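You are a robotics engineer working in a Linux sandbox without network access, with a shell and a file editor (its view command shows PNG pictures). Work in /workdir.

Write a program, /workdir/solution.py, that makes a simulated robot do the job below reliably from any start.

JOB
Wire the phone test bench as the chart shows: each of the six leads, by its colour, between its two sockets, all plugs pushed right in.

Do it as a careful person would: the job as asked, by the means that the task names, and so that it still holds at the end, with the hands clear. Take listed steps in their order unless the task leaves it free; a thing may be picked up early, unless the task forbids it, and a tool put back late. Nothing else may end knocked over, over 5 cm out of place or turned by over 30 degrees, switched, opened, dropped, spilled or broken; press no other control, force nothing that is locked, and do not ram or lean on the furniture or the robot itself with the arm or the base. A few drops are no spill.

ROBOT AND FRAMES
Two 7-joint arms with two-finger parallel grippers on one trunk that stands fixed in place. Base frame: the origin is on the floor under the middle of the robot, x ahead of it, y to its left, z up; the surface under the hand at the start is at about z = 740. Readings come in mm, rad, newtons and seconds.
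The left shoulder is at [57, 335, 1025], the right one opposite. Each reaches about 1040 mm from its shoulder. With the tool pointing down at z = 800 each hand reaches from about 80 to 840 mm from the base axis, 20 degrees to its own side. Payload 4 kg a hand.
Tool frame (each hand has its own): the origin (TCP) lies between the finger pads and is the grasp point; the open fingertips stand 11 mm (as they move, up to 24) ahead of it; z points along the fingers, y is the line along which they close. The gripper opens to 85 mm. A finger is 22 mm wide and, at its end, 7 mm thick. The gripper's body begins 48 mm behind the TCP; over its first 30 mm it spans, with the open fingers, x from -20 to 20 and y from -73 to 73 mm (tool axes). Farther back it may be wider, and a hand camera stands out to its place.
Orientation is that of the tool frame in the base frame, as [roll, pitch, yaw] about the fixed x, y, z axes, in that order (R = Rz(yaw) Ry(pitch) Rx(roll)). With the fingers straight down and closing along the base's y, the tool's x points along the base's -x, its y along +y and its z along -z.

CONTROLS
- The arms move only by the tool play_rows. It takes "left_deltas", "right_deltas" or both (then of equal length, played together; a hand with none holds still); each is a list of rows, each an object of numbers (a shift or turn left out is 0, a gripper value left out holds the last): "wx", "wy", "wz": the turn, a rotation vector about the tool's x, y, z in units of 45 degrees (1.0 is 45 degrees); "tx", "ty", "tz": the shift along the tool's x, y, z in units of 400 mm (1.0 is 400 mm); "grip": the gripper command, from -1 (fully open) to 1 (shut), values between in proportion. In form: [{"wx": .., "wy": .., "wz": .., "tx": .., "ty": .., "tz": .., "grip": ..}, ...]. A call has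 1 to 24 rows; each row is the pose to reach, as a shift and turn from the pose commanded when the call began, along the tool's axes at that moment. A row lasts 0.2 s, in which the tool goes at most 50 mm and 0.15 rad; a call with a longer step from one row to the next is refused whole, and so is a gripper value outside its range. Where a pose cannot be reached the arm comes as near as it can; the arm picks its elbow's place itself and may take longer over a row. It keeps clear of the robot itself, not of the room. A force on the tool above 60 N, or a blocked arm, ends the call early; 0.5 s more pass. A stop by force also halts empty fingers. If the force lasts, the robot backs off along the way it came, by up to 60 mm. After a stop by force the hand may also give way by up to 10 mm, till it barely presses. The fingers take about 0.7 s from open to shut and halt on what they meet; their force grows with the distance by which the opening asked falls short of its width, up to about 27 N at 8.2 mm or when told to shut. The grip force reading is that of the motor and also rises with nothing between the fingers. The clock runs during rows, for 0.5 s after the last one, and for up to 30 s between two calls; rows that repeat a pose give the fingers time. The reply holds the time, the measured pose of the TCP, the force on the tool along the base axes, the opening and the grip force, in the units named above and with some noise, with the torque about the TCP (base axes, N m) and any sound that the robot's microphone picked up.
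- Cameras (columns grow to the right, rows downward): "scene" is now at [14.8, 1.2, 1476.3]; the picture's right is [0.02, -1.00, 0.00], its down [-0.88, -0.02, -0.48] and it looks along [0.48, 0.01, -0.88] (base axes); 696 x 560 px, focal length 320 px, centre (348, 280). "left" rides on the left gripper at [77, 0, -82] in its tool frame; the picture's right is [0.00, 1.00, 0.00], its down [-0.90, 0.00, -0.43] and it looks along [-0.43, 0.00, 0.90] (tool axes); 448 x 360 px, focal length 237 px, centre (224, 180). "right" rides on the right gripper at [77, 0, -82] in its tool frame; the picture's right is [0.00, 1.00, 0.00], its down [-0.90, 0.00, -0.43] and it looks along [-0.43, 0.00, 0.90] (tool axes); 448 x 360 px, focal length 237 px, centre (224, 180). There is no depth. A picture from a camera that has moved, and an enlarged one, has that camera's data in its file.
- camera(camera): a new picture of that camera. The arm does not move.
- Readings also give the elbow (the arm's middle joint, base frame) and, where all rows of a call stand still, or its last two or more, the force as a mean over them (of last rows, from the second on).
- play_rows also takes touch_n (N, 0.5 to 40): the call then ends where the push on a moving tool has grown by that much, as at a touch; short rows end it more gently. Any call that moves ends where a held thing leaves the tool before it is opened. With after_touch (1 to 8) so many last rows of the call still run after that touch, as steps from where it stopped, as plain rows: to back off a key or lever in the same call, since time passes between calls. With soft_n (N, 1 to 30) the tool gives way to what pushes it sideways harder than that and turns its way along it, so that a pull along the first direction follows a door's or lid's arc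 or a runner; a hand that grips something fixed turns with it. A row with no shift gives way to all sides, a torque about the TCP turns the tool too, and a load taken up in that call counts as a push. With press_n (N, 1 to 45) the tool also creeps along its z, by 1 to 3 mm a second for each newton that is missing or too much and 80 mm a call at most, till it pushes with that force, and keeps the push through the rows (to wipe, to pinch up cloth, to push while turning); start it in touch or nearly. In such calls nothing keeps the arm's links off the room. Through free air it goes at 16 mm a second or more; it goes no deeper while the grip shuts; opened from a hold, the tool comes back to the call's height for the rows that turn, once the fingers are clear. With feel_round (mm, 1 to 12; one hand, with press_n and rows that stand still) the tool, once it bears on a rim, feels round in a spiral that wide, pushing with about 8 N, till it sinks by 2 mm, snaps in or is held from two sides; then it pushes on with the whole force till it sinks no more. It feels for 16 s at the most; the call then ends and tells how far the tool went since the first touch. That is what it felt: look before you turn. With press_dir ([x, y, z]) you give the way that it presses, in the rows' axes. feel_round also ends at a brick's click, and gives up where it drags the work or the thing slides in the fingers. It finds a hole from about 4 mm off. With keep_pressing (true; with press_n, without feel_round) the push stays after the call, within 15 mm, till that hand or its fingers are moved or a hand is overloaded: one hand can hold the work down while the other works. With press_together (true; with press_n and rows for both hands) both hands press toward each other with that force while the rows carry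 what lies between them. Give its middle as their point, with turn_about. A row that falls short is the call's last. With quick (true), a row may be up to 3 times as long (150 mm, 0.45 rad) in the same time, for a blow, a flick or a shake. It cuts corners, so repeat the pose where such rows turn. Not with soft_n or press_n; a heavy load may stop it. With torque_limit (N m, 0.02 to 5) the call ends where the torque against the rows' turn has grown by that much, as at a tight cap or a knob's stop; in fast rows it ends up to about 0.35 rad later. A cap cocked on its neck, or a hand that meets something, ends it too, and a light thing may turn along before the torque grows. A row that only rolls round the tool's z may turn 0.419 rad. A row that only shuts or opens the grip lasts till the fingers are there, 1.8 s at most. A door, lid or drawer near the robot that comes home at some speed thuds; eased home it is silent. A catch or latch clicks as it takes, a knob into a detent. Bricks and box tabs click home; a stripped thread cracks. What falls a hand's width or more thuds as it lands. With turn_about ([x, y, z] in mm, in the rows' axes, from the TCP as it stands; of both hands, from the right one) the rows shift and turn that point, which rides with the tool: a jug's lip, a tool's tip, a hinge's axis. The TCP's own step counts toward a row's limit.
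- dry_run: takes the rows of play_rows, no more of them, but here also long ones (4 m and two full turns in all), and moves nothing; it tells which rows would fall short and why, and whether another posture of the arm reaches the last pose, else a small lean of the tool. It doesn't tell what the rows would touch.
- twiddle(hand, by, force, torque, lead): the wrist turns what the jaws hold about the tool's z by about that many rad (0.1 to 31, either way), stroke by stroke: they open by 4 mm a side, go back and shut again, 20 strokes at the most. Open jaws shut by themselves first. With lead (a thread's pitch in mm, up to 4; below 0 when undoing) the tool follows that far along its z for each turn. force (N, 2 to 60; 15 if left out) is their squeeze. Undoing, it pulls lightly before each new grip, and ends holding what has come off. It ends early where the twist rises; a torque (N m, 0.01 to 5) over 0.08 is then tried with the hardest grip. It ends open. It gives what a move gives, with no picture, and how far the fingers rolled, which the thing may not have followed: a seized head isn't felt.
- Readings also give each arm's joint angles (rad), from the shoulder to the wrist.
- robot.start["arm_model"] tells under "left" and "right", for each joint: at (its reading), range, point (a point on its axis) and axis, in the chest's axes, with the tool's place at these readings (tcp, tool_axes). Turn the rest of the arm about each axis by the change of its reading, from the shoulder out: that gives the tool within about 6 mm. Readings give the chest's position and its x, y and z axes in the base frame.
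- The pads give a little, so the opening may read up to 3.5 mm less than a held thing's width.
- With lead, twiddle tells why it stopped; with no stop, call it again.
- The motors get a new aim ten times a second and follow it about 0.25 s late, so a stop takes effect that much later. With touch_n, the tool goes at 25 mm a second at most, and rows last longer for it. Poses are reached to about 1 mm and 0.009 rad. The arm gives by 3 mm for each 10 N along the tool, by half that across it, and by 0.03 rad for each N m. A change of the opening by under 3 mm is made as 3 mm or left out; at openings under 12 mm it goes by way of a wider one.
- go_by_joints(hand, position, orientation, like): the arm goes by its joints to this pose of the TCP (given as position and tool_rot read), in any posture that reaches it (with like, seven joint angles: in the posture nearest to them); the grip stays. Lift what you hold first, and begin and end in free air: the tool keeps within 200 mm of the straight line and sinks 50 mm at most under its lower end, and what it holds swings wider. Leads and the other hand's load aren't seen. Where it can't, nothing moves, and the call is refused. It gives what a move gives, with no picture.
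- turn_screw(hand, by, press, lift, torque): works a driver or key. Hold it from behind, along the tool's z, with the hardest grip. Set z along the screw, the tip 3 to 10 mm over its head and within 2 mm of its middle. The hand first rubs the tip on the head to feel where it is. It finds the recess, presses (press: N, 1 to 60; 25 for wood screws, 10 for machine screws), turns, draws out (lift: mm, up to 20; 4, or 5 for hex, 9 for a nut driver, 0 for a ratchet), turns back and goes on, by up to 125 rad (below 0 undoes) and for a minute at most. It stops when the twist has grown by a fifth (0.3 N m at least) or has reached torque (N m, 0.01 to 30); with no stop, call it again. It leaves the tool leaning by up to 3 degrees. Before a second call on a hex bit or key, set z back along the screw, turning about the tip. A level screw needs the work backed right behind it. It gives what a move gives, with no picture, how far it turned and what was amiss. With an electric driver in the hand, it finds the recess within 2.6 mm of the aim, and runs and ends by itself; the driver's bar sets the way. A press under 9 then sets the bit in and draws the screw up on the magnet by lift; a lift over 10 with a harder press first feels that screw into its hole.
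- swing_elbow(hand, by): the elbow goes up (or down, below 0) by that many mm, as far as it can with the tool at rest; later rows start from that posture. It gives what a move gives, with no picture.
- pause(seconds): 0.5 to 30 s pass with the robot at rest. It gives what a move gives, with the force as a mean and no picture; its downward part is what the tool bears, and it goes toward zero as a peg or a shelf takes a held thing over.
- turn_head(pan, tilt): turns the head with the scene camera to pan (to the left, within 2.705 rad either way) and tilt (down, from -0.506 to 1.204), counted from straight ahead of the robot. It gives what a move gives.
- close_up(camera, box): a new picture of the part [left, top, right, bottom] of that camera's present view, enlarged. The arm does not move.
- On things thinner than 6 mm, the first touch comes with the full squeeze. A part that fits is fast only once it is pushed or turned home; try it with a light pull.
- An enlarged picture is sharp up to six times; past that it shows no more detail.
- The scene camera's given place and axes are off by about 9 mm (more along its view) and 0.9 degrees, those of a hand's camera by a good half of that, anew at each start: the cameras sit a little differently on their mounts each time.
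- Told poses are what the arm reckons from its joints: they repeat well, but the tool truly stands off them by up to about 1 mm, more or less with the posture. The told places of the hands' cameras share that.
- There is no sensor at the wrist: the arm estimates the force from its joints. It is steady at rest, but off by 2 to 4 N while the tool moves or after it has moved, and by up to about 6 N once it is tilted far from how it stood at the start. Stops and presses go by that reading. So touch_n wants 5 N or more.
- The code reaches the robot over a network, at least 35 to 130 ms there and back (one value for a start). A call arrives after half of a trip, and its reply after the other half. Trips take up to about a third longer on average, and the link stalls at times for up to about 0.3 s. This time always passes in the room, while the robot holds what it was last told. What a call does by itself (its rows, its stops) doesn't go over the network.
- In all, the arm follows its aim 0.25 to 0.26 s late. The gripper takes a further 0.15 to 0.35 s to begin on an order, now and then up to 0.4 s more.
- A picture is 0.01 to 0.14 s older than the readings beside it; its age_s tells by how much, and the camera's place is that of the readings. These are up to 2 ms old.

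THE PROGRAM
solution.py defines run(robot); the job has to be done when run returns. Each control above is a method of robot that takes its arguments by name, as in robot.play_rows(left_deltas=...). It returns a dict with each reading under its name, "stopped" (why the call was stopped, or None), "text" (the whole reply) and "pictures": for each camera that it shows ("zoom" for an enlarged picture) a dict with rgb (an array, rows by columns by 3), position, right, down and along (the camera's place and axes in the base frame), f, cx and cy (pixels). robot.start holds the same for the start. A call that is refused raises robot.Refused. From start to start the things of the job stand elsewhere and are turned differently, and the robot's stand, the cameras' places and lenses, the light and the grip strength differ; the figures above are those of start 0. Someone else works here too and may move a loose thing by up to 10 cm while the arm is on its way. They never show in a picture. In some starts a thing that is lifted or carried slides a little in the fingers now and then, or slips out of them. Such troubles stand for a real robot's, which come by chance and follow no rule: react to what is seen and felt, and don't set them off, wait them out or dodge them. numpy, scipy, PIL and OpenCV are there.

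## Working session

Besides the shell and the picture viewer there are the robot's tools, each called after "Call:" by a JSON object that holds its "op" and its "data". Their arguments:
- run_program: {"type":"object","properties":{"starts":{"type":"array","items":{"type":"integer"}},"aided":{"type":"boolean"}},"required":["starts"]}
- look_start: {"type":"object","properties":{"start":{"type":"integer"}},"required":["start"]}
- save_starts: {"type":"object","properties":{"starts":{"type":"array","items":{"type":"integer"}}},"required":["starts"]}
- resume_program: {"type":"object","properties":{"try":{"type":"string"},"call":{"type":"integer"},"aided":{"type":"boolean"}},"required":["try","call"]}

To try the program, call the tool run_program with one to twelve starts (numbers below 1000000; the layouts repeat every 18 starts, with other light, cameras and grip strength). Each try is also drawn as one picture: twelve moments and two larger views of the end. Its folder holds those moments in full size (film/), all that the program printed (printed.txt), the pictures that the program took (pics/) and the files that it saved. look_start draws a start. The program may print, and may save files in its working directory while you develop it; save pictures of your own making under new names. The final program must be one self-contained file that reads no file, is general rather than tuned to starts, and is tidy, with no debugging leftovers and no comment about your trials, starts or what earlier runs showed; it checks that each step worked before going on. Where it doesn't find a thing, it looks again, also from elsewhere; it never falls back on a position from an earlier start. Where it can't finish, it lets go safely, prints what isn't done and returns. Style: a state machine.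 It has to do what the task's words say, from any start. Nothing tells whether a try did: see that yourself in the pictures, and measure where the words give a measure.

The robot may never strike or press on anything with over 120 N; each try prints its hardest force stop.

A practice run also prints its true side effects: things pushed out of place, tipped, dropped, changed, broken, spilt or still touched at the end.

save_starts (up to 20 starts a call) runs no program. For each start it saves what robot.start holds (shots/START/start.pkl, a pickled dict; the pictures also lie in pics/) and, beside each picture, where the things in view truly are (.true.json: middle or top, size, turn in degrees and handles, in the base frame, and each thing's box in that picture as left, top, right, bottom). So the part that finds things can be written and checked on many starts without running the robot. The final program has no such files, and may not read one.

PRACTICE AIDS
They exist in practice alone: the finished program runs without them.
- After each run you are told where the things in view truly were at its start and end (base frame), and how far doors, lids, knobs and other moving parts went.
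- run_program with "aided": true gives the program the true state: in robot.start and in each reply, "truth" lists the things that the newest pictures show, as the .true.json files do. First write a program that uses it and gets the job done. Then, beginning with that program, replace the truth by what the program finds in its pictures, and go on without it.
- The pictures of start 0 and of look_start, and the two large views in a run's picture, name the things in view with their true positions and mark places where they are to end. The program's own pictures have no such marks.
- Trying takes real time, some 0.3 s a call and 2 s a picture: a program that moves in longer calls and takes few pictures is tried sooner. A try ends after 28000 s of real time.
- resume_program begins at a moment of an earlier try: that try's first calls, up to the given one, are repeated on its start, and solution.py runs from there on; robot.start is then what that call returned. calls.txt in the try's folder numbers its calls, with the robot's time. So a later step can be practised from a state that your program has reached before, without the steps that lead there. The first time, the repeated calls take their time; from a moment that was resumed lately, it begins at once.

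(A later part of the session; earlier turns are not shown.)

```bash
cd /workdir/dev; cat src/10_base.py src/20_arm.py
```

```text
"""Wire the phone test bench: six leads, twelve plugs, one plug at a time.

The sockets face up and the plugs lie flat.  A plug is therefore taken by its
sides with the hand leaning back over its cord, turned upright, and pushed in
with the hand leaning the other way.  Lengths are in mm, in the base frame
unless a name says otherwise.
"""
from collections import Counter, namedtuple
from itertools import product

import cv2
import numpy as np
from scipy import ndimage, sparse
from scipy.optimize import least_squares
from scipy.sparse.csgraph import dijkstra
from scipy.spatial.transform import Rotation

# ---------------------------------------------------------------- the equipment

X, Y, Z = np.eye(3)
TABLE_Z = 740.0

# A plug's frame: origin in the middle of the body's front face, x towards the
# tip, y across its width, z through its thickness.
Shape = namedtuple("Shape", "length width height bevel pin pin_width pin_height")
SHAPES = {
    "banana": Shape(27.9, 11.0, 11.0, 1.8, 16.0, 3.8, 3.8),
    "usb_a": Shape(25.9, 16.0, 8.9, 1.2, 8.8, 12.2, 4.6),
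    "usb_c": Shape(25.9, 13.0, 8.9, 1.2, 6.8, 8.6, 2.6),
}
NECK = 9.0   # the length of the sleeve between a plug's body and its cord

# The bench's frame: origin on the table under the row of sockets, y along the row.
Socket = namedtuple("Socket", "kind y z")
SOCKETS = {
    "earth point": Socket("banana", 335.0, 30.0),
    "supply earth": Socket("banana", 245.0, 64.0),
    "supply minus": Socket("banana", 207.0, 64.0),
    "supply plus": Socket("banana", 169.0, 64.0),
    "supply usb": Socket("usb_a", 128.0, 64.0),
    "meter in": Socket("banana", 39.0, 46.0),
    "meter out": Socket("banana", -9.0, 46.0),
    "tester in": Socket("usb_a", -94.0, 31.5),
    "tester out": Socket("usb_a", -136.0, 31.5),
    "phone plus": Socket("banana", -223.0, 33.0),
    "phone minus": Socket("banana", -265.0, 33.0),
    "phone usb": Socket("usb_c", -319.0, 33.0),
}
Case = namedtuple("Case", "right left back height paint")
CASES = [
    Case(308, 362, 45, 30, (70, 130, 85)),
    Case(104, 266, 125, 64, (205, 205, 195)),
    Case(-32, 62, 105, 46, (70, 70, 72)),
    Case(-156, -75, 65, 32, (100, 80, 160)),
    Case(-352, -198, 125, 33, (120, 125, 132)),
]
CASE_FRONT = -17.0
TABLE_EDGE = -265.0
TABLE_PAINT = (185, 152, 108)

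# The wiring chart: each lead's two sockets, and the length of its cord.
Lead = namedtuple("Lead", "sockets length")
CHART = {
    "green": Lead(("earth point", "supply earth"), 250.0),
    "red": Lead(("supply plus", "meter in"), 270.0),
    "white": Lead(("supply usb", "tester in"), 345.0),
    "yellow": Lead(("meter out", "phone plus"), 355.0),
    "blue": Lead(("tester out", "phone usb"), 315.0),
    "black": Lead(("supply minus", "phone minus"), 590.0),
}
COLOUR_OF = {socket: colour for colour, lead in CHART.items() for socket in lead.sockets}
OTHER_END = {lead.sockets[i]: lead.sockets[1 - i] for lead in CHART.values() for i in (0, 1)}


class Trouble(Exception):
    """A step did not work; the state machine decides how to go on."""


# --------------------------------------------------------------------- geometry

def unit(v):
    v = np.asarray(v, float)
    return v / (np.linalg.norm(v, axis=-1, keepdims=True) + 1e-12)


def turn(axis, degrees):
    return Rotation.from_rotvec(np.radians(degrees) * unit(axis)).as_matrix()


def heading_of(direction):
    return np.degrees(np.arctan2(direction[1], direction[0]))


def axes_from(x, z):
    """Right-handed axes with this x, and z as near to the given one as can be."""
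    x = unit(x)
    y = unit(np.cross(z, x))
    return np.column_stack([x, y, np.cross(x, y)])


def rotation_vector(matrix):
    v = np.stack([matrix[..., 2, 1] - matrix[..., 1, 2], matrix[..., 0, 2] - matrix[..., 2, 0],
                  matrix[..., 1, 0] - matrix[..., 0, 1]], -1)
    cosine = np.trace(matrix, axis1=-2, axis2=-1) - 1
    return unit(v) * np.arctan2(np.linalg.norm(v, axis=-1), cosine)[..., None]


class Pose:
    """A position p and axes R."""

    def __init__(self, p, R):
        self.p, self.R = np.asarray(p, float), np.asarray(R, float)

    def __matmul__(self, other):
        return Pose(self.p + self.R @ other.p, self.R @ other.R)

    def __add__(self, shift):
        return Pose(self.p + shift, self.R)

    def __sub__(self, shift):
        return Pose(self.p - shift, self.R)

    def inverse(self):
        return Pose(-self.R.T @ self.p, self.R.T)

    def at(self, *points):
        """Where a point, given as x, y, z, or an array of points of this frame is."""
        return self.p + np.asarray(points if len(points) == 3 else points[0], float) @ self.R.T

    def steps_to(self, other, stride, swing):
        """Evenly spaced poses up to the other one, or that many if swing is None."""
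        twist = Rotation.from_matrix(self.R.T @ other.R).as_rotvec()
        count = stride if swing is None else int(np.ceil(max(
            np.linalg.norm(other.p - self.p) / stride, np.linalg.norm(twist) / swing, 1e-3)))
        shares = np.arange(1, count + 1) / count
        turns = Rotation.from_rotvec(shares[:, None] * twist).as_matrix()
        return [Pose(self.p + s * (other.p - self.p), self.R @ T) for s, T in zip(shares, turns)]


DOWN = axes_from(-X, -Z)


# --------------------------------------------------------------------- pictures

class Picture:
    """A picture with its camera's pose, which can be set right by a calibration."""

    def __init__(self, data, error=np.zeros(6)):
        self.data = data
        self.rgb = np.asarray(data["rgb"])[..., :3]
        self.focal, self.centre = data["f"], np.array([data["cx"], data["cy"]])
        self.size = np.array(self.rgb.shape[1::-1])
        axes = np.column_stack([data["right"], data["down"], data["along"]])
        self.told = Pose(data["position"], Rotation.from_matrix(axes).as_matrix())
        self.pose = self.told @ Pose(error[:3], Rotation.from_rotvec(error[3:]).as_matrix())

    def project(self, points):
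        local = (np.asarray(points, float) - self.pose.p) @ self.pose.R
        return self.focal * local[..., :2] / np.maximum(local[..., 2:], 1.0) + self.centre

    def shows(self, points, border=0.0):
        pixels = self.project(points)
        return np.all((pixels > border) & (pixels < self.size - border), axis=-1)

    def mm_per_pixel(self, point):
        return (point - self.pose.p) @ self.pose.R[:, 2] / self.focal

    def sample(self, points, image=None):
        """The image's values where a two-dimensional array of points appears."""
        return sample(self.rgb if image is None else image, self.project(points))


def sample(image, pixels):
    where = (pixels - 0.5).astype(np.float32)
    return cv2.remap(image, where, None, cv2.INTER_LINEAR, borderMode=cv2.BORDER_REPLICATE)


def level_grid(corner, size, step):
    """Points of a level rectangle; the first index runs along x, the second along y."""
    xs, ys = np.arange(0, size[0] + 1e-6, step), np.arange(0, size[1] + 1e-6, step)
    return corner + xs[:, None, None] * X + ys[None, :, None] * Y


def edge_field(image, blur, floor):
    """Each pixel's edge direction as (cos 2a, sin 2a), of length near 1 on a clear edge."""
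    smooth = cv2.GaussianBlur(np.sqrt(image.astype(np.float32)), (0, 0), blur)
    down, right = np.gradient(smooth, axis=(0, 1))
    field = np.stack([(right ** 2 - down ** 2).sum(-1), (2 * right * down).sum(-1)], -1)
    return field / (np.linalg.norm(field, axis=-1, keepdims=True) + floor)


class Cameras:
    """Takes pictures and keeps what is known of each camera's mounting error."""

    def __init__(self, robot):
        self.robot = robot
        self.error = {name: np.zeros(6) for name in ("scene", "left", "right")}
        self.gain = {name: np.ones(3) for name in self.error}

    def whole(self, name):
        return Picture(self.robot.camera(camera=name)["pictures"][name], self.error[name])

    def enlarge(self, name, view, points):
        """A close-up of the part of that camera's present view that holds the points."""
        pixels = view.project(points)
        low, high = pixels.min(0), pixels.max(0)
        half = view.size * np.clip(np.max((high - low) / view.size), 1 / 6, 1) / 2
        middle = np.clip((low + high) / 2, half, view.size - half)
        box = [round(float(v), 1) for v in np.r_[middle - half, middle + half]]
        return Picture(self.robot.close_up(camera=name, box=box)["pictures"]["zoom"], self.error[name])


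def cube_round(point, half):
    return point + np.array(list(product((-1, 1), repeat=3))) * half


# ------------------------------------------------------------- arms and the room

FINGER_END = 23.5     # how far the nearly shut fingertips stand ahead of the TCP
FINGER_HALF = 11.0    # half a finger's width
OPENING = 14.0        # how much wider than a plug the fingers come down
PARKING = np.array([-1.1, 0.3, -0.6, 1.4, 0.17, 1.5, 1.3])   # out of the head camera's way
JOINT_ROOM = np.array([1.0, 1.0, 1.0, 2.5, 1.0, 1.5, 1.0])   # weights of the joints' margins


def hand_balls(gap):
    """Balls (x, y, z, radius) in the tool frame that cover the hand; the fingertips first."""
    half = gap / 2
    fingers = [(7, half + 4, 19.5, 4), (6, half + 7, 10, 6.5), (6, half + 7, -5, 7),
               (6, half + 11, -22, 10), (4, half + 25, -27, 10), (5, half / 2 + 42, -46, 13),
               (4, half / 4 + 55, -66, 12)]
    balls = [(sx * x, sy * y, z, r) for x, y, z, r in fingers for sx in (-1, 1) for sy in (-1, 1)]
    for side in (-1, 1):
        balls += [(0, 20 * side, -66, 22), (-44, 9 * side, -92, 14), (-44, 9 * side, -110, 14),
                  (56, 24 * side, -152, 28)]
    balls += [(0, 0, -95, 34), (0, 0, -125, 39), (0, 0, -165, 41), (0, 0, -210, 46), (0, 0, -255, 48),
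              (81, 0, -98, 19), (55, 0, -113, 11)]
    return np.array(balls, float)


class Chain:
    """An arm's kinematics, for one posture or for an array of them."""

    def __init__(self, start, name):
        model = start["arm_model"][name]
        chest = Pose(start["chest position"], np.array(start["chest axes"]).T)
        self.rest, self.limits = np.array(model["at"]), np.array(model["range"])
        self.points, self.axes = chest.at(model["point"]), unit(np.array(model["axis"]) @ chest.R.T)
        self.tool = chest @ Pose(model["tcp"], Rotation.from_matrix(np.array(model["tool_axes"]).T).as_matrix())
        self.cross = np.array([np.cross(axis, -np.eye(3)) for axis in self.axes])

    def forward(self, q):
        """The tool's position and axes, and each joint's point and axis."""
        change = (np.asarray(q, float) - self.rest)[..., None, None]
        turns = np.eye(3) + np.sin(change) * self.cross + (1 - np.cos(change)) * (self.cross @ self.cross)
        R = np.broadcast_to(np.eye(3), change.shape[:-3] + (3, 3))
        shift, points, axes = 0.0, [], []
        for i in range(7):
            points.append(R @ self.points[i] + shift)
            axes.append(R @ self.axes[i])
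            R = R @ turns[..., i, :, :]
            shift = points[-1] - R @ self.points[i]
        return R @ self.tool.p + shift, R @ self.tool.R, np.stack(points, -2), np.stack(axes, -2)

    def solve(self, q, p, R, rounds, bounded=False):
        """Least joint motion to a pose, as the arm does it: postures, and how far they miss."""
        for _ in range(rounds):
            at, axes_now, points, axes = self.forward(q)
            columns = np.concatenate([np.cross(axes, at[..., None, :] - points) / 300, axes], -1)
            miss = np.concatenate([(p - at) / 300, rotation_vector(R @ axes_now.swapaxes(-1, -2))], -1)
            normal = columns.swapaxes(-1, -2) @ columns + 5e-4 * np.eye(6)
            step = (columns @ np.linalg.solve(normal, miss[..., None]))[..., 0]
            q = q + step / np.maximum(1, 2 * np.abs(step).max(-1, keepdims=True))
            if bounded:
                q = np.clip(q, *self.limits.T)
        return q, np.linalg.norm(miss, axis=-1)

    def margin(self, q):
        """How far a posture is from the joints' ends and from a straight elbow (rad)."""
        room = np.minimum(q - self.limits[:, 0], self.limits[:, 1] - q) * JOINT_ROOM
        return np.minimum(room.min(-1), q[..., 3] - 0.3)

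    def balls(self, q):
        """Balls that cover the upper arm and the forearm."""
        points = self.forward(q)[2]
        shoulder, elbow, wrist = points[..., 1:2, :], points[..., 3:4, :], points[..., 5:6, :]
        shares = np.array([[0.35], [0.68], [1.0]])
        centres = np.concatenate([shoulder + shares * (elbow - shoulder), elbow + shares * (wrist - elbow)], -2)
        return centres, np.full(6, 58.0)


class Room:
    """What hands and arms have to keep clear of, as boxes (low corner, high corner)."""

    def __init__(self):
        self.boxes = np.array([[(-90, -90, 0), (90, 90, 1600)]], float)

    def furnish(self, origin, plugged):
        """Put in the instruments, the standing plugs, the chart and the next workplaces."""
        boxes = [[(CASE_FRONT, c.right, 0), (c.back, c.left, c.height)] for c in CASES]
        boxes += [[(78, 108, 0), (108, 166, 80)], [(40, -352, 0), (125, -198, 47)],
                  [(170, -1500, 0), (500, -620, 320)], [(150, 560, 0), (500, 1500, 320)],
                  [(TABLE_EDGE, 545, 0), (500, 1500, 50)], [(-90, 590, 0), (500, 1500, 230)],
                  [(-110, -1500, 0), (500, -600, 80)]]
        boxes += [[(125 + step, -310, 0), (500, 340, 50 + 1.75 * step)] for step in range(0, 150, 30)]
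        for name in plugged:
            socket = SOCKETS[name]
            boxes.append([(-6, socket.y - 8, 0), (6, socket.y + 8, socket.z + 42)])
        self.boxes = np.concatenate([self.boxes[:1], np.array(boxes, float) + origin])

    def clearance(self, centres, radii, table=True):
        """The least gap between the balls (last axis but one of centres) and the room."""
        flat = centres.reshape(-1, 3)
        low, high = flat.min(0) - radii.max() - 60, flat.max(0) + radii.max() + 60
        gaps = centres[..., 2] - TABLE_Z if table else np.full(centres.shape[:-1], 1e3)
        for box in self.boxes[np.all((self.boxes[:, 0] < high) & (self.boxes[:, 1] > low), axis=1)]:
            outside = np.maximum(np.maximum(box[0] - centres, centres - box[1]), 0)
            gaps = np.minimum(gaps, np.sqrt((outside ** 2).sum(-1)))
        return (gaps - radii).min(-1)

    def hand_clearance(self, p, R, gap):
        """The same for a hand at these poses; its fingers may come down to the table."""
        balls = hand_balls(gap)
        centres = p[..., None, :] + balls[:, :3] @ R.swapaxes(-1, -2)
        return np.minimum(self.clearance(centres[..., :12, :], balls[:12, 3], table=False),
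                          self.clearance(centres[..., 12:, :], balls[12:, 3]))


class Arm:
    """One arm: its readings, the pose last commanded, and its moves."""

    def __init__(self, robot, name, room, cameras):
        self.robot, self.name, self.room, self.cameras = robot, name, room, cameras
        self.side = 1 if name == "left" else -1
        self.chain = Chain(robot.start, name)
        self.reading = robot.start
        self.aim = self.pose
        self.first_picture = robot.start["pictures"][name]
        self.mount = self.pose.inverse() @ Picture(self.first_picture).told
        self.other = None
        self.parked = False
        self.snapped = False   # whether a plug has been heard to snap home
        self.middles = []      # how far to the side the camera has seen the middle of the jaws

    @property
    def pose(self):
        rot = Rotation.from_euler("xyz", self.reading[self.name + "_tool_rot"])
        return Pose(self.reading[self.name + "_position"], rot.as_matrix())

    @property
    def joints(self):
        return np.array(self.reading[self.name + "_joint angles"])

    @property
    def gap(self):
        return self.reading[self.name + "_finger_gap"]

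    @property
    def force(self):
        return np.array(self.reading[self.name + "_wrist_force"])

    def play(self, poses, gap=None, **options):
        """Go through the poses, one a row; returns why the arm stopped short, or None."""
        for first in range(0, len(poses), 20):
            part, rows = poses[first:first + 20], []
            for pose in part:
                step = self.aim.inverse() @ pose
                values = np.r_[step.p / 400, Rotation.from_matrix(step.R).as_rotvec() / (np.pi / 4)]
                rows.append(dict(zip(("tx", "ty", "tz", "wx", "wy", "wz"), map(float, values))))
                if gap is not None:
                    rows[-1]["grip"] = float(np.clip(1 - gap / 42.5, -1, 1))
            self.reading = self.robot.play_rows(**{self.name + "_deltas": rows}, **options)
            self.parked = False
            self.snapped |= "snap" in str(self.reading.get("heard"))
            self.aim = self.pose if self.reading["stopped"] else part[-1]
            if self.reading["stopped"]:
                return self.reading["stopped"]
        return None

    def rows_through(self, stations, stride, swing):
        poses = [self.aim]
        for station in stations:
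            poses += poses[-1].steps_to(station, stride, swing)
        return poses[1:]

    def move(self, *stations, stride=30.0, swing=0.12, rest=1, gap=None, **options):
        """Move in straight lines through free air, and make sure of having arrived."""
        stop = self.play(self.rows_through(stations, stride, swing) + [stations[-1]] * rest, gap, **options)
        if stop or np.linalg.norm(self.pose.p - stations[-1].p) > 8:
            self.aim = self.pose
            raise Trouble(f"the {self.name} arm did not arrive: {stop or 'out of reach'}")

    def press(self, pose):
        """Aim at a pose just past a contact; the arm's own give makes the force."""
        self.play(self.rows_through([pose], 1.5, 0.03) + [pose] * 2)

    def set_gap(self, gap):
        self.play([self.aim], gap)

    def look(self, points):
        """A close-up of the points from the hand's camera, and the tool's pose in it."""
        camera = self.pose @ self.mount
        view = dict(self.first_picture, position=camera.p, **dict(zip(("right", "down", "along"), camera.R.T)))
        picture = self.cameras.enlarge(self.name, Picture(view, self.cameras.error[self.name]), points)
        return picture, picture.told @ self.mount.inverse()

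    def body_clearance(self, q, beside=None):
        """The least gap between the arm's links and the room or the other arm, as it stands or in that posture."""
        centres, radii = self.chain.balls(q)
        p, R = self.chain.forward(q)[:2]
        hand = p[..., None, :] + np.array([[0, 0, -60.0], [0, 0, -170]]) @ R.swapaxes(-1, -2)
        other, beside = self.other.chain, self.other.joints if beside is None else beside
        others = np.vstack([other.balls(beside)[0], other.points[:2],
                            Pose(*other.forward(beside)[:2]).at([(0, 0, -30), (0, 0, -160)])])
        apart = np.linalg.norm(np.concatenate([centres, hand], -2)[..., None, :] - others, axis=-1)
        return np.minimum(self.room.clearance(centres, radii), apart.min((-1, -2)) - 140)

    def postures(self, p, R, count):
        """Up to count elbow-up postures for each pose: the postures and their poses' indices."""
        rng = np.random.default_rng(count)
        seeds = rng.uniform([-1.2, 0.4, -1.7, 1.0, -2.6, -1.6, -2.6], [1.2, 1.4, 0.7, 2.3, 2.6, 1.6, 2.6],
                            (len(p) * count, 7))
        index = np.repeat(np.arange(len(p)), count)
        q, miss = self.chain.solve(seeds, p[index], R[index], 14, True)
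        elbow = self.chain.forward(q)[2][:, 3]
        good = (miss < 2e-3) & (q[:, 1] > 0.15) & (np.abs(q[:, 2]) < 2.0) & (self.chain.margin(q) > 0.08)
        good &= (elbow[:, 2] > TABLE_Z + 270) & (elbow[:, 1] * self.side > 0)
        return q[good], index[good]

    def swing_room(self, start, end):
        """By how much going by the joints from one posture to another is within the wanted clearances."""
        q = start + np.linspace(0, 1, 25)[:, None] * (end - start)
        p, R = self.chain.forward(q)[:2]
        hand, body = self.room.hand_clearance(p, R, 40.0), self.body_clearance(q)
        lowest = min(p[0, 2], p[-1, 2], TABLE_Z + 200) - 15
        return min(hand.min() - min(hand[0], hand[-1], 30) + 8, (p[:, 2].min() - lowest) / 2,
                   body.min() - min(body[0] - 2, 0))

    def swing(self, posture, depth=0):
        """Go by the joints, in several legs where the arm refuses a long one."""
        p, R = self.chain.forward(posture)[:2]
        angles = Rotation.from_matrix(R).as_euler("xyz")
        try:
            self.reading = self.robot.go_by_joints(hand=self.name, position=p.tolist(),
                                                   orientation=angles.tolist(), like=posture.tolist())
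        except self.robot.Refused as refusal:
            if depth == 3:
                raise Trouble(f"the {self.name} arm refuses: {refusal}") from None
            self.swing((self.joints + posture) / 2, depth + 1)
            self.swing(posture, depth + 1)
            return
        self.parked = False
        self.aim = self.pose if self.reading["stopped"] else Pose(p, R)
        if self.reading["stopped"]:
            raise Trouble(f"the {self.name} arm was stopped: {self.reading['stopped']}")

    def raised(self, posture):
        """The posture after lifting the hand to well above everything on the table."""
        p, R = self.chain.forward(posture)[:2]
        for height in np.linspace(p[2], max(p[2], TABLE_Z + 300), 6):
            higher, miss = self.chain.solve(posture, np.r_[p[:2], height], R, 4)
            if miss > 0.01 or self.chain.margin(higher) < 0.03 or self.body_clearance(higher) < 2:
                break
            posture = higher
        return posture

    def can_follow(self, poses, gap=None, start=None):
        """Whether the arm can go through the poses, from where it is or from a posture.

        With the fingers' gap given, the hand has to keep off the room as well.
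        """
        q = self.joints if start is None else start
        for pose in poses:
            q, miss = self.chain.solve(q, pose.p, pose.R, 3)
            if (miss > 0.01 or self.chain.margin(q) < 0.02 or self.body_clearance(q) < 0
                    or gap and self.room.hand_clearance(pose.p, pose.R, gap) < 1):
                return False
        return True

    def withdraw(self):
        """Draw the fingers back out of any loop of cord, feeling for a snag, but never in under the leads."""
        back = unit(np.minimum(-self.aim.R[:, 2], (0, 1, 1)))
        for direction in (back, unit(back + Z), Z):
            goal = self.aim + 90 * direction
            if self.can_follow(self.aim.steps_to(goal, 4, None), self.gap):
                stop = self.play(self.rows_through([goal], 5, 0.1), touch_n=9)
                note('  withdraw', direction, stop, self.force)  #DBG
                if not stop:
                    return

    def travel(self, posture):
        """Go to a posture high over the cords: by the first way that is clear, or else by the roomiest."""
        here, high_here, high_there = self.joints, self.raised(self.joints), self.raised(posture)
        low_here, low_there = (int(self.chain.forward(q)[0][2] < TABLE_Z + 170) for q in (here, posture))
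        tucked = (high_here + high_there) / 2 - np.array([0, 0.45, 0, 0, 0, 0, 0])
        detours = tucked + np.random.default_rng(0).normal(size=(60, 7)) * np.linspace(0, 0.7, 60)[:, None]
        detours = detours[self.chain.margin(detours) > 0.05]
        ways = [[high_here] * low_here + [high_there] * low_there, [high_here, high_there]]
        ways += [[high_here, q, high_there] for q in detours] + [[q, high_there] for q in detours]
        rooms = []
        for way in ways:
            rooms.append(min(map(self.swing_room, [here] + way, way + [posture])))
            if rooms[-1] > 0:
                break
        if max(rooms) < -12:
            raise Trouble(f"no clear way for the {self.name} arm")
        note('  way', np.argmax(rooms), round(max(rooms), 1)) if len(rooms) > 2 else None  #DBG
        for leg in ways[np.argmax(rooms)] + [posture]:
            if np.abs(leg - self.joints).max() > 0.02:
                self.swing(leg)

    def reach(self, pose, *onward):
        """Travel to a pose, in the handiest posture that can go on through some stations; False if there is none."""
        q = self.postures(pose.p[None], pose.R[None], 60)[0]
        if not len(q) or self.room.hand_clearance(pose.p, pose.R, 85.0) < 25:
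            return False
        path = [step for a, b in zip((pose,) + onward, onward) for step in a.steps_to(b, 40, 0.2)]
        effort = np.abs(q - self.joints).max(1) - 2 * np.minimum(self.chain.margin(q), 0.3)
        for posture in q[np.argsort(effort)]:
            if self.body_clearance(posture) > 15 and self.can_follow(path, start=posture):
                try:
                    self.travel(posture)
                except Trouble:
                    return False
                return True
        return False

    def park(self):
        if not self.parked:
            self.travel(PARKING)
            self.parked = True
```

```bash
cd /workdir/dev; cat src/55_hand.py
```

```text
# -------------------------------------------------------------- handling one plug

SNAG = 14.0   # a carried lead that pulls this hard (N) has caught on something

# Where to feel for a hole: along the camera's view, which is less sure, and across it.
POKES = ([(along, 0.0) for along in (0, -1.5, 1.5, -3.0, 3.0)]
         + list(product((-0.8, 0.8, -2.3, 2.3), (0.9, -0.9))) + [(-4.5, 0.0), (4.5, 0.0)])
# How far past the rim the hand aims in a poke, and how deep the tip then sinks into a hole.
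POKE_TESTS = {"banana": ((4.0, 0.35), (6.5, 2.5)),
              "usb_a": ((4.0, 0.35), (7.5, 1.9)),
              "usb_c": ((6.5, 0.7), (10.0, 2.0))}


class Handling:
    """One arm's work on one plug, from looking at it to letting go of it."""

    def __init__(self, transfer, planner):
        self.transfer, self.planner = transfer, planner
        self.table, self.bench = planner.table, planner.bench
        self.arm, self.plug, self.socket = transfer.arm, transfer.plug, transfer.socket
        self.shape = SHAPES[self.plug.kind]
        self.width = upright_frame(self.plug)[1]
        self.held = None       # the plug's pose in the tool's frame
        self.roll = 0.0        # how far it is rolled within that pose (degrees)
        self.askew = 0.0       # the part of that roll by which it does not lie flat on the pads
        self.misjudged = 0.0   # how much farther out it has been felt than seen
        self.seat = None       # its pose once it is home
        self.unloaded = None   # the force reading just before it meets the socket
        self.springy = False   # whether it came up again after the last push, as it does off a cord
        self.way_back = []     # the stations by which it was brought from the table
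        self.let_go_at = None  # the tool's pose when it let go of the plug in its socket

    # ---- looking

    def sight(self, points, margin):
        """A close-up of the points from the hand, ready for fitting, and the tool's pose in it."""
        picture, tool = self.arm.look(np.vstack([cube_round(point, margin) for point in points]))
        return Sight(picture, self.plug.colour, self.arm.cameras.gain[self.arm.name]), tool

    def viewpoints(self):
        """Two poses near the hand from which its camera sees the plug from either side."""
        arm, ahead = self.arm, unit(self.plug.pose.R[:, 0] * (1, 1, 0))
        left = np.cross(Z, ahead)
        past_fingers = np.tan(np.radians(self.transfer.lean - 32))
        share, rise, side = np.array(list(product((1, 0.5, 0), (0, 40), range(-100, 101, 20)))).T
        back = share * (38 + (HOVER + rise) * past_fingers)
        p = arm.aim.p + np.column_stack([side, back, rise]) @ np.array([left, -ahead, Z])
        R = np.broadcast_to(arm.aim.R, (len(p), 3, 3))
        q, miss = arm.chain.solve(np.tile(arm.joints, (len(p), 1)), p, R, 6)
        free = (miss < 0.01) & (arm.chain.margin(q) > 0.03) & (arm.room.hand_clearance(p, R, 30.0) > 8)
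        free &= arm.body_clearance(q) > 0
        costs = np.where(free, 0, 1e3) + 100 * (1 - share) + rise / 2 + np.abs(side) / 4
        costs += np.maximum(p[:, 0] - self.bench.origin[0] + 60, 0) / 2
        pairs = costs[:, None] + costs + 2 * np.abs(np.abs(side[:, None] - side) - 120)
        if pairs.min() >= 1e3:
            raise Trouble("there is no room to look at the plug")
        return [Pose(p[i], R[i]) for i in np.unravel_index(pairs.argmin(), pairs.shape)]

    def measure(self):
        """From over the plug, find its exact pose from two sides."""
        arm, rough = self.arm, self.plug
        hover, middle, pictures = arm.aim, rough.pose.at(-12, 0, 0), []
        for view in self.viewpoints():
            arm.move(view, gap=self.width + OPENING, rest=2)
            pictures.append(arm.look(cube_round(middle + 5 * Z, (32, 32, 8)))[0])
        arm.move(hover)
        self.balance(pictures)
        sights = [Sight(picture, rough.colour, arm.cameras.gain[arm.name]) for picture in pictures]
        pose = self.match(sights, rough.pose)
        if is_reversed(sights, rough.kind, pose):
            pose = self.match(sights, rough.pose @ Pose(-self.shape.length * X, turn(Z, 180)))
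            note('  flipped')  #DBG
        pose, score = fit_plug(sights, rough.kind, pose, (3, 3, 3, 8, 8, 8), (1.2, 0.8, 0.6, 0.6))
        level = Pose(np.r_[pose.p[:2], rough.pose.p[2]], axes_from(pose.R[:, 0] * (1, 1, 0), pose.R[:, 2]))
        flat, flat_score = fit_plug(sights, rough.kind, level, (3, 3, 1, 8, 0.2, 8), (2, 1.2, 0.8, 0.6, 0.6))
        note('  fine', pose.p - self.bench.origin, pose.R[2], round(score, 2), 'moved', pose.p - rough.pose.p, 'flat', flat.p[2] - self.bench.origin[2], round(flat_score, 2))  #DBG
        if flat_score > score - 0.04:
            pose, score = flat, flat_score
        if score < 0.42:
            raise Trouble(f"the {rough.colour} plug is not where it was seen")
        self.plug = rough._replace(pose=pose, score=score)
        self.width = upright_frame(self.plug)[1]

    def match(self, sights, lying):
        """The plug's best fit among poses that look alike from the head: flat, or propped up on a cord."""
        kind, middle, fits = self.plug.kind, lying.at(-12, 0, 0), []
        rise = (self.table.eye - middle) / (self.table.eye - middle)[2]
        for height, pitch in ((0, 0), (5, 15), (12, 5), (14, 35), (26, 20), (40, 45)):
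            for roll in (0, 45) if kind == "banana" else (0, 45, -45, 90):
                guess = Pose(middle + height * rise, lying.R @ turn(Y, pitch) @ turn(X, roll))
                pose, score = fit_plug(sights, kind, guess @ Pose(12 * X, np.eye(3)),
                                       (8, 8, 8, 15, 15, 15), (7, 5, 3.5, 2.5, 1.5, 1))
                under_table = self.bench.origin[2] - pose.at(plug_parts(kind)[0])[:, 2].min()
                fits.append((score - 0.1 * max(under_table - 1, 0) - 0.04 * bool(roll), pose))
            if height and max(score for score, _ in fits) > 0.8:
                break
        return max(fits, key=lambda fit: fit[0])[1]

    def balance(self, pictures):
        """Take the hand camera's colour balance from the table top in its pictures."""
        grid = level_grid(self.bench.origin + (TABLE_EDGE + 10, -450, 0), (220, 900), 5.0)
        colours = np.concatenate([picture.sample(grid)[picture.shows(grid)] for picture in pictures])
        colours = colours[colours[:, 0] > 1.2 * colours[:, 2] + 10]
        if len(colours) > 30:
            self.arm.cameras.gain[self.arm.name] = TABLE_PAINT / np.median(colours, axis=0)

    # ---- taking and carrying

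    def grip(self, transfer):
        """Come down on the plug and shut the fingers on it."""
        arm, grasp = self.arm, transfer.grasp
        self.transfer, self.seat = transfer, transfer.seat
        arm.move(grasp + Z * HOVER, grasp + Z * 16, stride=20, gap=self.width + OPENING, rest=2)
        sight = self.sight([self.plug.pose.at(-12, 0, 0)], 24)[0]
        level = upright_frame(self.plug)[0]
        roll = heading_of((level.R.T @ self.plug.pose.R)[1:, 1])
        pose, score = fit_plug([sight], self.plug.kind, level, (3, 3, 0.5, 3, 1, 4), (3, 2, 1, 0.6), roll)
        shift = (pose.at(-12, 0, 0) - level.at(-12, 0, 0)) * (1, 1, 0)
        if score < 0.35:
            raise Trouble("the plug has moved")
        grasp = grasp + shift
        stop = arm.play(arm.rows_through([grasp + Z * 8, grasp], 3, 0.05) + [grasp], touch_n=7)
        if stop and arm.pose.p[2] > grasp.p[2] + 4.5:
            raise Trouble("something is in the fingers' way")
        arm.set_gap(0)
        pose = arm.pose.inverse() @ pose
        self.held = Pose(pose.p * (1, 0, 1), axes_from(pose.R[:, 0] * (1, 0, 1), X))
        self.roll = 90 * (self.width != self.shape.width) + 45 * (self.plug.kind == "banana" and arm.gap > 12)
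        width = self.width if self.plug.kind == "banana" else self.settle((roll - self.roll + 90) % 180 - 90)
        if not -2.0 < arm.gap - width < (2.8 if self.plug.kind == "banana" else 1.4):
            raise Trouble(f"the fingers stand {arm.gap} mm apart on a plug of {self.width} mm")
        self.way_back = [grasp + 2 * Z]
        note('  grip', transfer.lean, round(transfer.cost, 1), arm.gap, shift, round(score, 2), stop, self.held.p, 'roll', round(roll), round(self.askew))  #DBG

    def settle(self, askew):
        """Tell from the fingers' gap how much of its roll a flat plug has kept; returns its width so rolled."""
        rolls, depth = np.radians(np.linspace(0, askew, 21)), self.shape.width + self.shape.height - self.width
        widths = self.width * np.cos(rolls) + depth * np.abs(np.sin(rolls))
        best = np.argmin(((widths + 0.1 - self.arm.gap) / 0.25) ** 2 + ((rolls - rolls[-1]) / 0.2) ** 2)
        change = np.degrees(rolls[best]) * (self.arm.gap > self.width + 0.7) - self.askew
        self.roll, self.askew = self.roll + change, self.askew + change
        self.seat = self.seat @ Pose(np.zeros(3), turn(X, -change))
        return widths[best]

    @property
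    def holding(self):
        return bool(self.way_back) and self.let_go_at is None and self.arm.gap > self.width - 3

    def check_hold(self):
        """See where the plug sits in the fingers now; sideways only while its tip is in view."""
        arm, kind, pin = self.arm, self.plug.kind, self.shape.pin
        if not self.holding:
            raise Trouble(f"the {self.plug.colour} plug slipped out of the fingers")
        self.settle(self.askew)
        sight, tool = self.sight((arm.pose @ self.held).at([(pin + 4, 0, 0), (-self.shape.length, 0, 0)]), 9)
        along, sideways = self.held.R[:, 0], self.held.R[:, 1]
        tip_in_view = np.linalg.norm((tool @ self.held).p - self.seat.p) > pin + 5
        old = self.held  #DBG
        if tip_in_view:
            centred = Pose(self.held.p * (1, 0, 1), self.held.R)
            arm.middles.append(side_seen(sight, kind, tool @ centred))
            self.held = centred + np.median(arm.middles) * sideways
        self.held += slide_seen(sight, kind, tool @ (self.held - self.misjudged * along), self.roll) * along
        if tip_in_view:
            self.held += 0.8 * tip_seen(sight, kind, tool @ self.held, self.roll) * sideways
        note('  hold', rel(old, self.held)[:3], round(arm.middles[-1], 1), arm.gap, arm.force)  #DBG

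    def carry(self):
        """Lift the plug and bring it upright in front of its socket."""
        lifted, middle, front = self.transfer.carry
        self.arm.move(lifted, stride=12, rest=2, touch_n=SNAG)
        self.way_back.append(lifted)
        self.check_hold()
        for station in (middle, front):
            self.arm.move(station, stride=12, swing=0.08, rest=0, touch_n=SNAG)
            self.way_back.append(station)

    def cord_starts(self):
        """The way that the held end of the cord takes from the table to the socket."""
        path = [self.transfer.grasp]
        for station in self.transfer.carry + [self.tool_for(self.shape.pin + 14)]:
            path += path[-1].steps_to(station, 6, None)
        return [(pose @ self.held).at(CORD_START) for pose in path]

    def lay_out(self, spots):
        """Let the lead hang over one of the spots, lower its free plug onto the table, and draw the cord straight."""
        arm, front = self.arm, self.transfer.carry[-1]
        for spot in spots:
            for lean, yaw in product((0, 20, 40, 60), (0, 35, -35, 70, -70)):
                axes = turn(Z, yaw) @ front.R @ turn(Y, -lean)
                top = Pose(spot + (CHART[self.plug.colour].length + 45) * Z - axes @ self.held.at(CORD_START), axes)
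                landing = top.steps_to(front, 4, None)[0]
                landing.p[2] = min(landing.p[2], top.p[2] - 110)
                if arm.can_follow(arm.rows_through([top, landing, front], 40, 0.2), self.width):
                    note('  lay', spot - self.bench.origin, lean, yaw, len(arm.robot.log))  #DBG
                    arm.move(top, stride=12, rest=10, touch_n=SNAG)
                    arm.move(landing, front, stride=10, rest=0)
                    return
        raise Trouble(f"there is no room to lay out the {self.plug.colour} lead")

    def put_back(self):
        """Return the plug to the table by the way it came, and set it down by touch."""
        while len(self.way_back) > 1 and self.holding:
            self.arm.move(self.way_back.pop(), stride=8, swing=0.08, rest=0)
        if self.holding:
            self.arm.play(self.arm.rows_through([self.way_back.pop()], 5, 0.08), touch_n=7)

    # ---- plugging in

    def tool_for(self, height):
        """The tool's pose that holds the plug this high over its seat."""
        return (self.seat + height * Z) @ self.held.inverse()

    @property
    def height(self):
        return (self.arm.pose @ self.held).p[2] - self.seat.p[2]

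    @property
    def home(self):
        return self.arm.snapped and self.height < 0.7

    @property
    def proud(self):
        """Whether the plug stands so high or so springy that something must be caught under it."""
        return self.height > 1.3 or self.springy

    def arch_cord(self):
        """Lift the plug till its cord is nearly taut and bring it down again, so that the cord stands in an arch."""
        arm, front = self.arm, self.arm.aim
        apart = self.bench.place(OTHER_END[self.socket]) - (front @ self.held).p
        highest = apart[2] + np.sqrt(max((0.8 * CHART[self.plug.colour].length) ** 2 - apart[:2] @ apart[:2], 0))
        for rise in np.arange(highest, 50, -25):
            if arm.can_follow(front.steps_to(front + rise * Z, 8, None), self.width):
                stop = arm.play(arm.rows_through([front + rise * Z], 8, 0.1) + [front + rise * Z] * 3, touch_n=7)
                note('  arch', round(rise), round(highest), stop, arm.force)  #DBG
                arm.move(front, stride=8, rest=0)
                return

    def step_over(self):
        """Come to the socket from above, so as not to sweep another lead's cord onto it."""
        stations = [self.arm.aim + 35 * Z, self.tool_for(65)]
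        if self.arm.can_follow(self.arm.rows_through(stations + [self.tool_for(30)], 20, 0.1), self.width):
            self.arm.move(*stations, stride=8, rest=0, touch_n=SNAG)

    def line_up(self):
        """Hold the plug over its socket, high enough to see into it, and find both in the camera."""
        arm, pin = self.arm, self.shape.pin
        camera_height = (self.tool_for(0) @ arm.mount).p[2] - self.seat.p[2]
        arm.move(self.tool_for(max(pin + 14, 48 - camera_height)), stride=8, rest=2, touch_n=SNAG)
        self.way_back[4:] = [arm.aim]
        self.unloaded, arm.snapped = arm.force, False
        self.check_hold()
        picture = arm.look(cube_round(self.seat.p, 20))[0]
        reach, step = 7, 0.2
        response = socket_response(picture, self.seat.p, self.plug.kind, reach, step)
        seen = self.seat.p + np.r_[np.array(np.unravel_index(response.argmax(), response.shape)) * step - reach, 0]
        ray, towards = seen - picture.pose.p, self.seat.R[:, 2]
        seen = seen + ray * ((self.seat.p - seen) @ towards) / (ray @ towards)
        note('  socket', (seen - self.seat.p) @ self.seat.R, round(response.max(), 2))  #DBG
        if response.max() > 0.45:
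            self.seat = Pose(seen, self.seat.R)

    def feel_rim(self):
        """Touch the socket beside its hole, to learn at which height the tip meets it."""
        height = self.touch_beside(4)
        if height < -1.2:   # the tip may have slid into the hole
            height = max(height, self.touch_beside(-4))
        note('  rim', round(height, 2), self.arm.force)  #DBG
        if height < -11:
            raise Trouble(f"the {self.plug.colour} plug does not meet its socket")
        self.held += height * self.held.R[:, 0]
        self.misjudged += height

    def touch_beside(self, side):
        """How much higher than expected the tip comes to bear, this far to the side of the hole."""
        arm, pin, aside = self.arm, self.shape.pin, side * self.seat.R[:, 1]
        arm.move(self.tool_for(pin + 8) + aside, stride=6, rest=0)
        for depth in (-1, 1.5, 3.5, 5.5, 7.5, 9.5, 11.5, 13.5):
            arm.press(self.tool_for(pin - depth) + aside)
            if self.height > pin - depth + 2.4:
                break
        height = self.height - pin
        arm.move(self.tool_for(pin + max(height, 0) + 2.5) + aside, stride=3, rest=0)
        return height

    def find_hole(self):
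        """Poke lightly about the socket's middle till the tip sinks in.

        A tip that is found well off its expected place belongs to a plug that
        sits askew in the fingers; the hand then turns to set it upright.
        """
        arm, pin = self.arm, self.shape.pin
        middle = self.seat
        for along, across in POKES:
            self.seat = Pose(middle.at(0, across, along - 0.04 * pin), middle.R)
            arm.move(self.tool_for(pin + 2.5), stride=4)
            light, firm = POKE_TESTS[self.plug.kind]
            if self.poke(*light):
                self.seat = Pose(np.r_[(arm.pose @ self.held).p[:2], middle.p[2]], middle.R)
                if self.poke(*firm) or self.plug.kind != "banana" and self.twist(*firm):
                    self.seat = Pose(np.r_[(arm.pose @ self.held).p[:2], middle.p[2]], middle.R)
                    off = (self.seat.p - middle.p) @ middle.R[:, 2]
                    note('  found', along, across, round(off, 1))  #DBG
                    self.tilt(np.degrees((off - np.clip(off, -1.3, 1.3)) / (pin + 18)))
                    return
            arm.move(self.tool_for(pin + 2.5), stride=3, rest=0)
        raise Trouble(f"the {self.plug.colour} plug does not enter {self.socket}")

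    def poke(self, depth, sunk):
        """Aim the tip this far past the rim; whether it then sinks by enough."""
        self.arm.press(self.tool_for(self.shape.pin - depth))
        note('  poke', depth, round(self.shape.pin - self.height, 2), self.arm.force)  #DBG
        return self.shape.pin - self.height >= sunk

    def twist(self, depth, sunk):
        """Poke with the plug turned to either side, in case it sits rolled in the fingers."""
        straight = self.held
        for degrees in (9, -9):
            self.held = straight @ Pose(np.zeros(3), turn(X, degrees))
            note('  twist', degrees)  #DBG
            if self.poke(depth, sunk):
                self.held = straight @ Pose(np.zeros(3), turn(X, degrees / 2))
                return True
        self.held = straight
        return False

    def tilt(self, degrees):
        """Turn the hand about the plug's tip, under a light push."""
        if abs(degrees) > 1 and not self.arm.snapped:
            height, tip = self.height, Pose(self.shape.pin * X, np.eye(3))
            self.held = self.held @ tip @ Pose(np.zeros(3), turn(Y, degrees)) @ tip.inverse()
            self.arm.press(self.tool_for(height - 3))
            note('  tilt', round(degrees, 1), round(height, 1), round(self.height, 1), self.arm.force - self.unloaded)  #DBG

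    def push(self, limit):
        """Push straight down, giving way sideways, till the plug snaps home or the force reaches the limit."""
        arm, give = self.arm, np.zeros(3)
        for height in np.arange(min(self.height - 4, 1), -26, -1.5):
            pose = self.tool_for(height) + give
            arm.play(arm.rows_through([pose], 2, 0.1) + [pose])
            force = arm.force - self.unloaded
            note('  push', round(height, 1), (self.seat.inverse() @ arm.pose @ self.held).p, force, arm.snapped)  #DBG
            astray = np.linalg.norm((arm.pose @ self.held).p[:2] - self.seat.p[:2]) > 3.5
            if force[2] > (14 if self.home else limit - 3 * (self.height > 6.2)) or self.height < -2 or astray:
                break
            give += 0.2 * (force - np.clip(force, -2.5, 2.5)) * (1, 1, 0)
        pressed = self.height
        arm.move(self.tool_for(pressed), stride=3)
        self.springy = pressed + 0.8 < self.height < 4.5
        note('  eased', round(self.height, 2), round(self.height - pressed, 2))  #DBG
        if force[2] > 16.5 or limit > 19:
            self.check_hold()

    def wiggle(self, degrees, depth):
        """Rock and twist a jammed plug about the socket's mouth, aiming this far past where it sticks."""
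        arm, straight = self.arm, self.held
        twist = 18 if self.plug.kind == "banana" else 4
        for axis, angle in ((Y, -degrees), (X, twist), (Y, degrees), (X, -twist)):
            for share in (1, 0):
                height, mouth = self.height, Pose(self.height * X, np.eye(3))
                self.held = straight @ mouth @ Pose(np.zeros(3), turn(axis, share * angle)) @ mouth.inverse()
                if not self.home and height > -2 and arm.can_follow([self.tool_for(height + 3)], self.width):
                    arm.press(self.tool_for(height - depth))
                    note('  wiggle', 'XYZ'[int(axis[1])], share * angle, round(self.height, 1), arm.force - self.unloaded, arm.snapped)  #DBG

    def fingertip_room(self):
        """How far the fingertips stand behind the plug's face."""
        tips = self.held.inverse().at([(x, 0, FINGER_END) for x in (-FINGER_HALF, FINGER_HALF)])
        return -tips[:, 0].max() - self.misjudged

    def as_gripped(self):
        """The plug's pose in the tool's frame if it had not slid or turned in the fingers."""
        planned = self.transfer.grasp.inverse() @ upright_frame(self.plug)[0]
        return planned + (self.held.p - planned.p) * Y

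    def grip_afresh(self):
        """Open the fingers round a plug that stands in its socket, and take it higher up."""
        arm, height = self.arm, self.height
        arm.set_gap(arm.gap + 6)
        self.held = self.as_gripped()
        arm.move(self.tool_for(height), stride=3)
        arm.set_gap(0)
        note('  afresh', round(height, 1), arm.gap, arm.force - self.unloaded)  #DBG
        self.check_hold()

    def push_home(self):
        """Push till the plug has snapped in and is down.  One that sticks is wiggled, and pushed a little harder."""
        self.push(19)
        for degrees, depth, limit in ((4, 9.5, 21), (7, 10.5, 24), (4, 13, 30)):
            if self.home or self.springy:
                return
            if self.fingertip_room() < 2.5 and self.shape.pin - self.height > 3.2:
                self.grip_afresh()
                self.push(19)
            elif self.fingertip_room() < -0.5:
                raise Trouble(f"the {self.plug.colour} plug has slid back between the fingers")
            if not self.home:
                self.wiggle(degrees, depth)
                self.push(limit)

    def gap_seen(self, sight):
        """How high over its seat the plug is seen: infinite if it is not found, None if the socket is bare."""
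        home, kind = Pose(self.bench.place(self.socket), self.seat.R), self.plug.kind
        fits = [fit_plug([sight], kind, home + gap * Z, (2, 0.3, 0.3, 5, 0.5, 0.5), (2, 1.2, 0.8, 0.8), self.roll)
                for gap in (0, 3, 6)]
        pose, score = fits[np.argmax([score + 0.05 * (i == 0) for i, (_, score) in enumerate(fits)])]
        bare = socket_response(sight.picture, home.p, kind, 1.2, 0.2).max()
        note('  seated', self.socket, round(pose.p[2] - home.p[2], 1), round(score, 2), round(bare, 2), [(round(float(p.p[2] - home.p[2]), 1), round(s, 2)) for p, s in fits])  #DBG
        if score > 0.35 * bare:
            return pose.p[2] - home.p[2]
        return None if bare > 0.7 else np.inf

    def way_out(self):
        """The stations by which the open fingers leave the standing plug."""
        return [self.let_go_at - 25 * unit(self.let_go_at.R[:, 2] * (1, 1, 0)) + 5 * Z, self.transfer.carry[-1]]

    def let_go(self):
        """Open the fingers and draw the hand back from the socket, out from among the cords."""
        arm = self.arm
        self.seat = Pose(np.r_[(arm.pose @ self.held).p[:2], self.seat.p[2]], self.seat.R)
        self.held = self.as_gripped()
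        self.let_go_at = self.tool_for(0)
        arm.set_gap(self.width + 12)
        arm.play(arm.rows_through(self.way_out(), 8, 0.1), touch_n=9)
        arm.withdraw()

    # ---- taking a standing plug again

    def regrip(self):
        """Go back to the plug by the way the hand left it, and shut the fingers on it."""
        arm, stations = self.arm, self.way_out()[::-1] + [self.let_go_at]
        starts = [stations[0] + shift for shift in (-90 * stations[0].R[:, 2], (-50, 0, 70), (-30, 0, 120))]
        if not any(arm.reach(start, *stations) for start in starts):
            raise Trouble(f"the {arm.name} arm cannot get back to {self.socket}")
        arm.set_gap(self.width + 12)
        arm.move(*stations, stride=8, rest=2, touch_n=9)
        self.unloaded, arm.snapped = arm.force, False
        arm.set_gap(0)
        self.let_go_at = None
        note('  regrip', arm.gap)  #DBG

    def pull_out(self):
        self.arm.move(self.way_back[-1], stride=2.5, rest=2)
        self.check_hold()
        self.arm.move(self.transfer.carry[-1], stride=8, rest=0, touch_n=SNAG)
```

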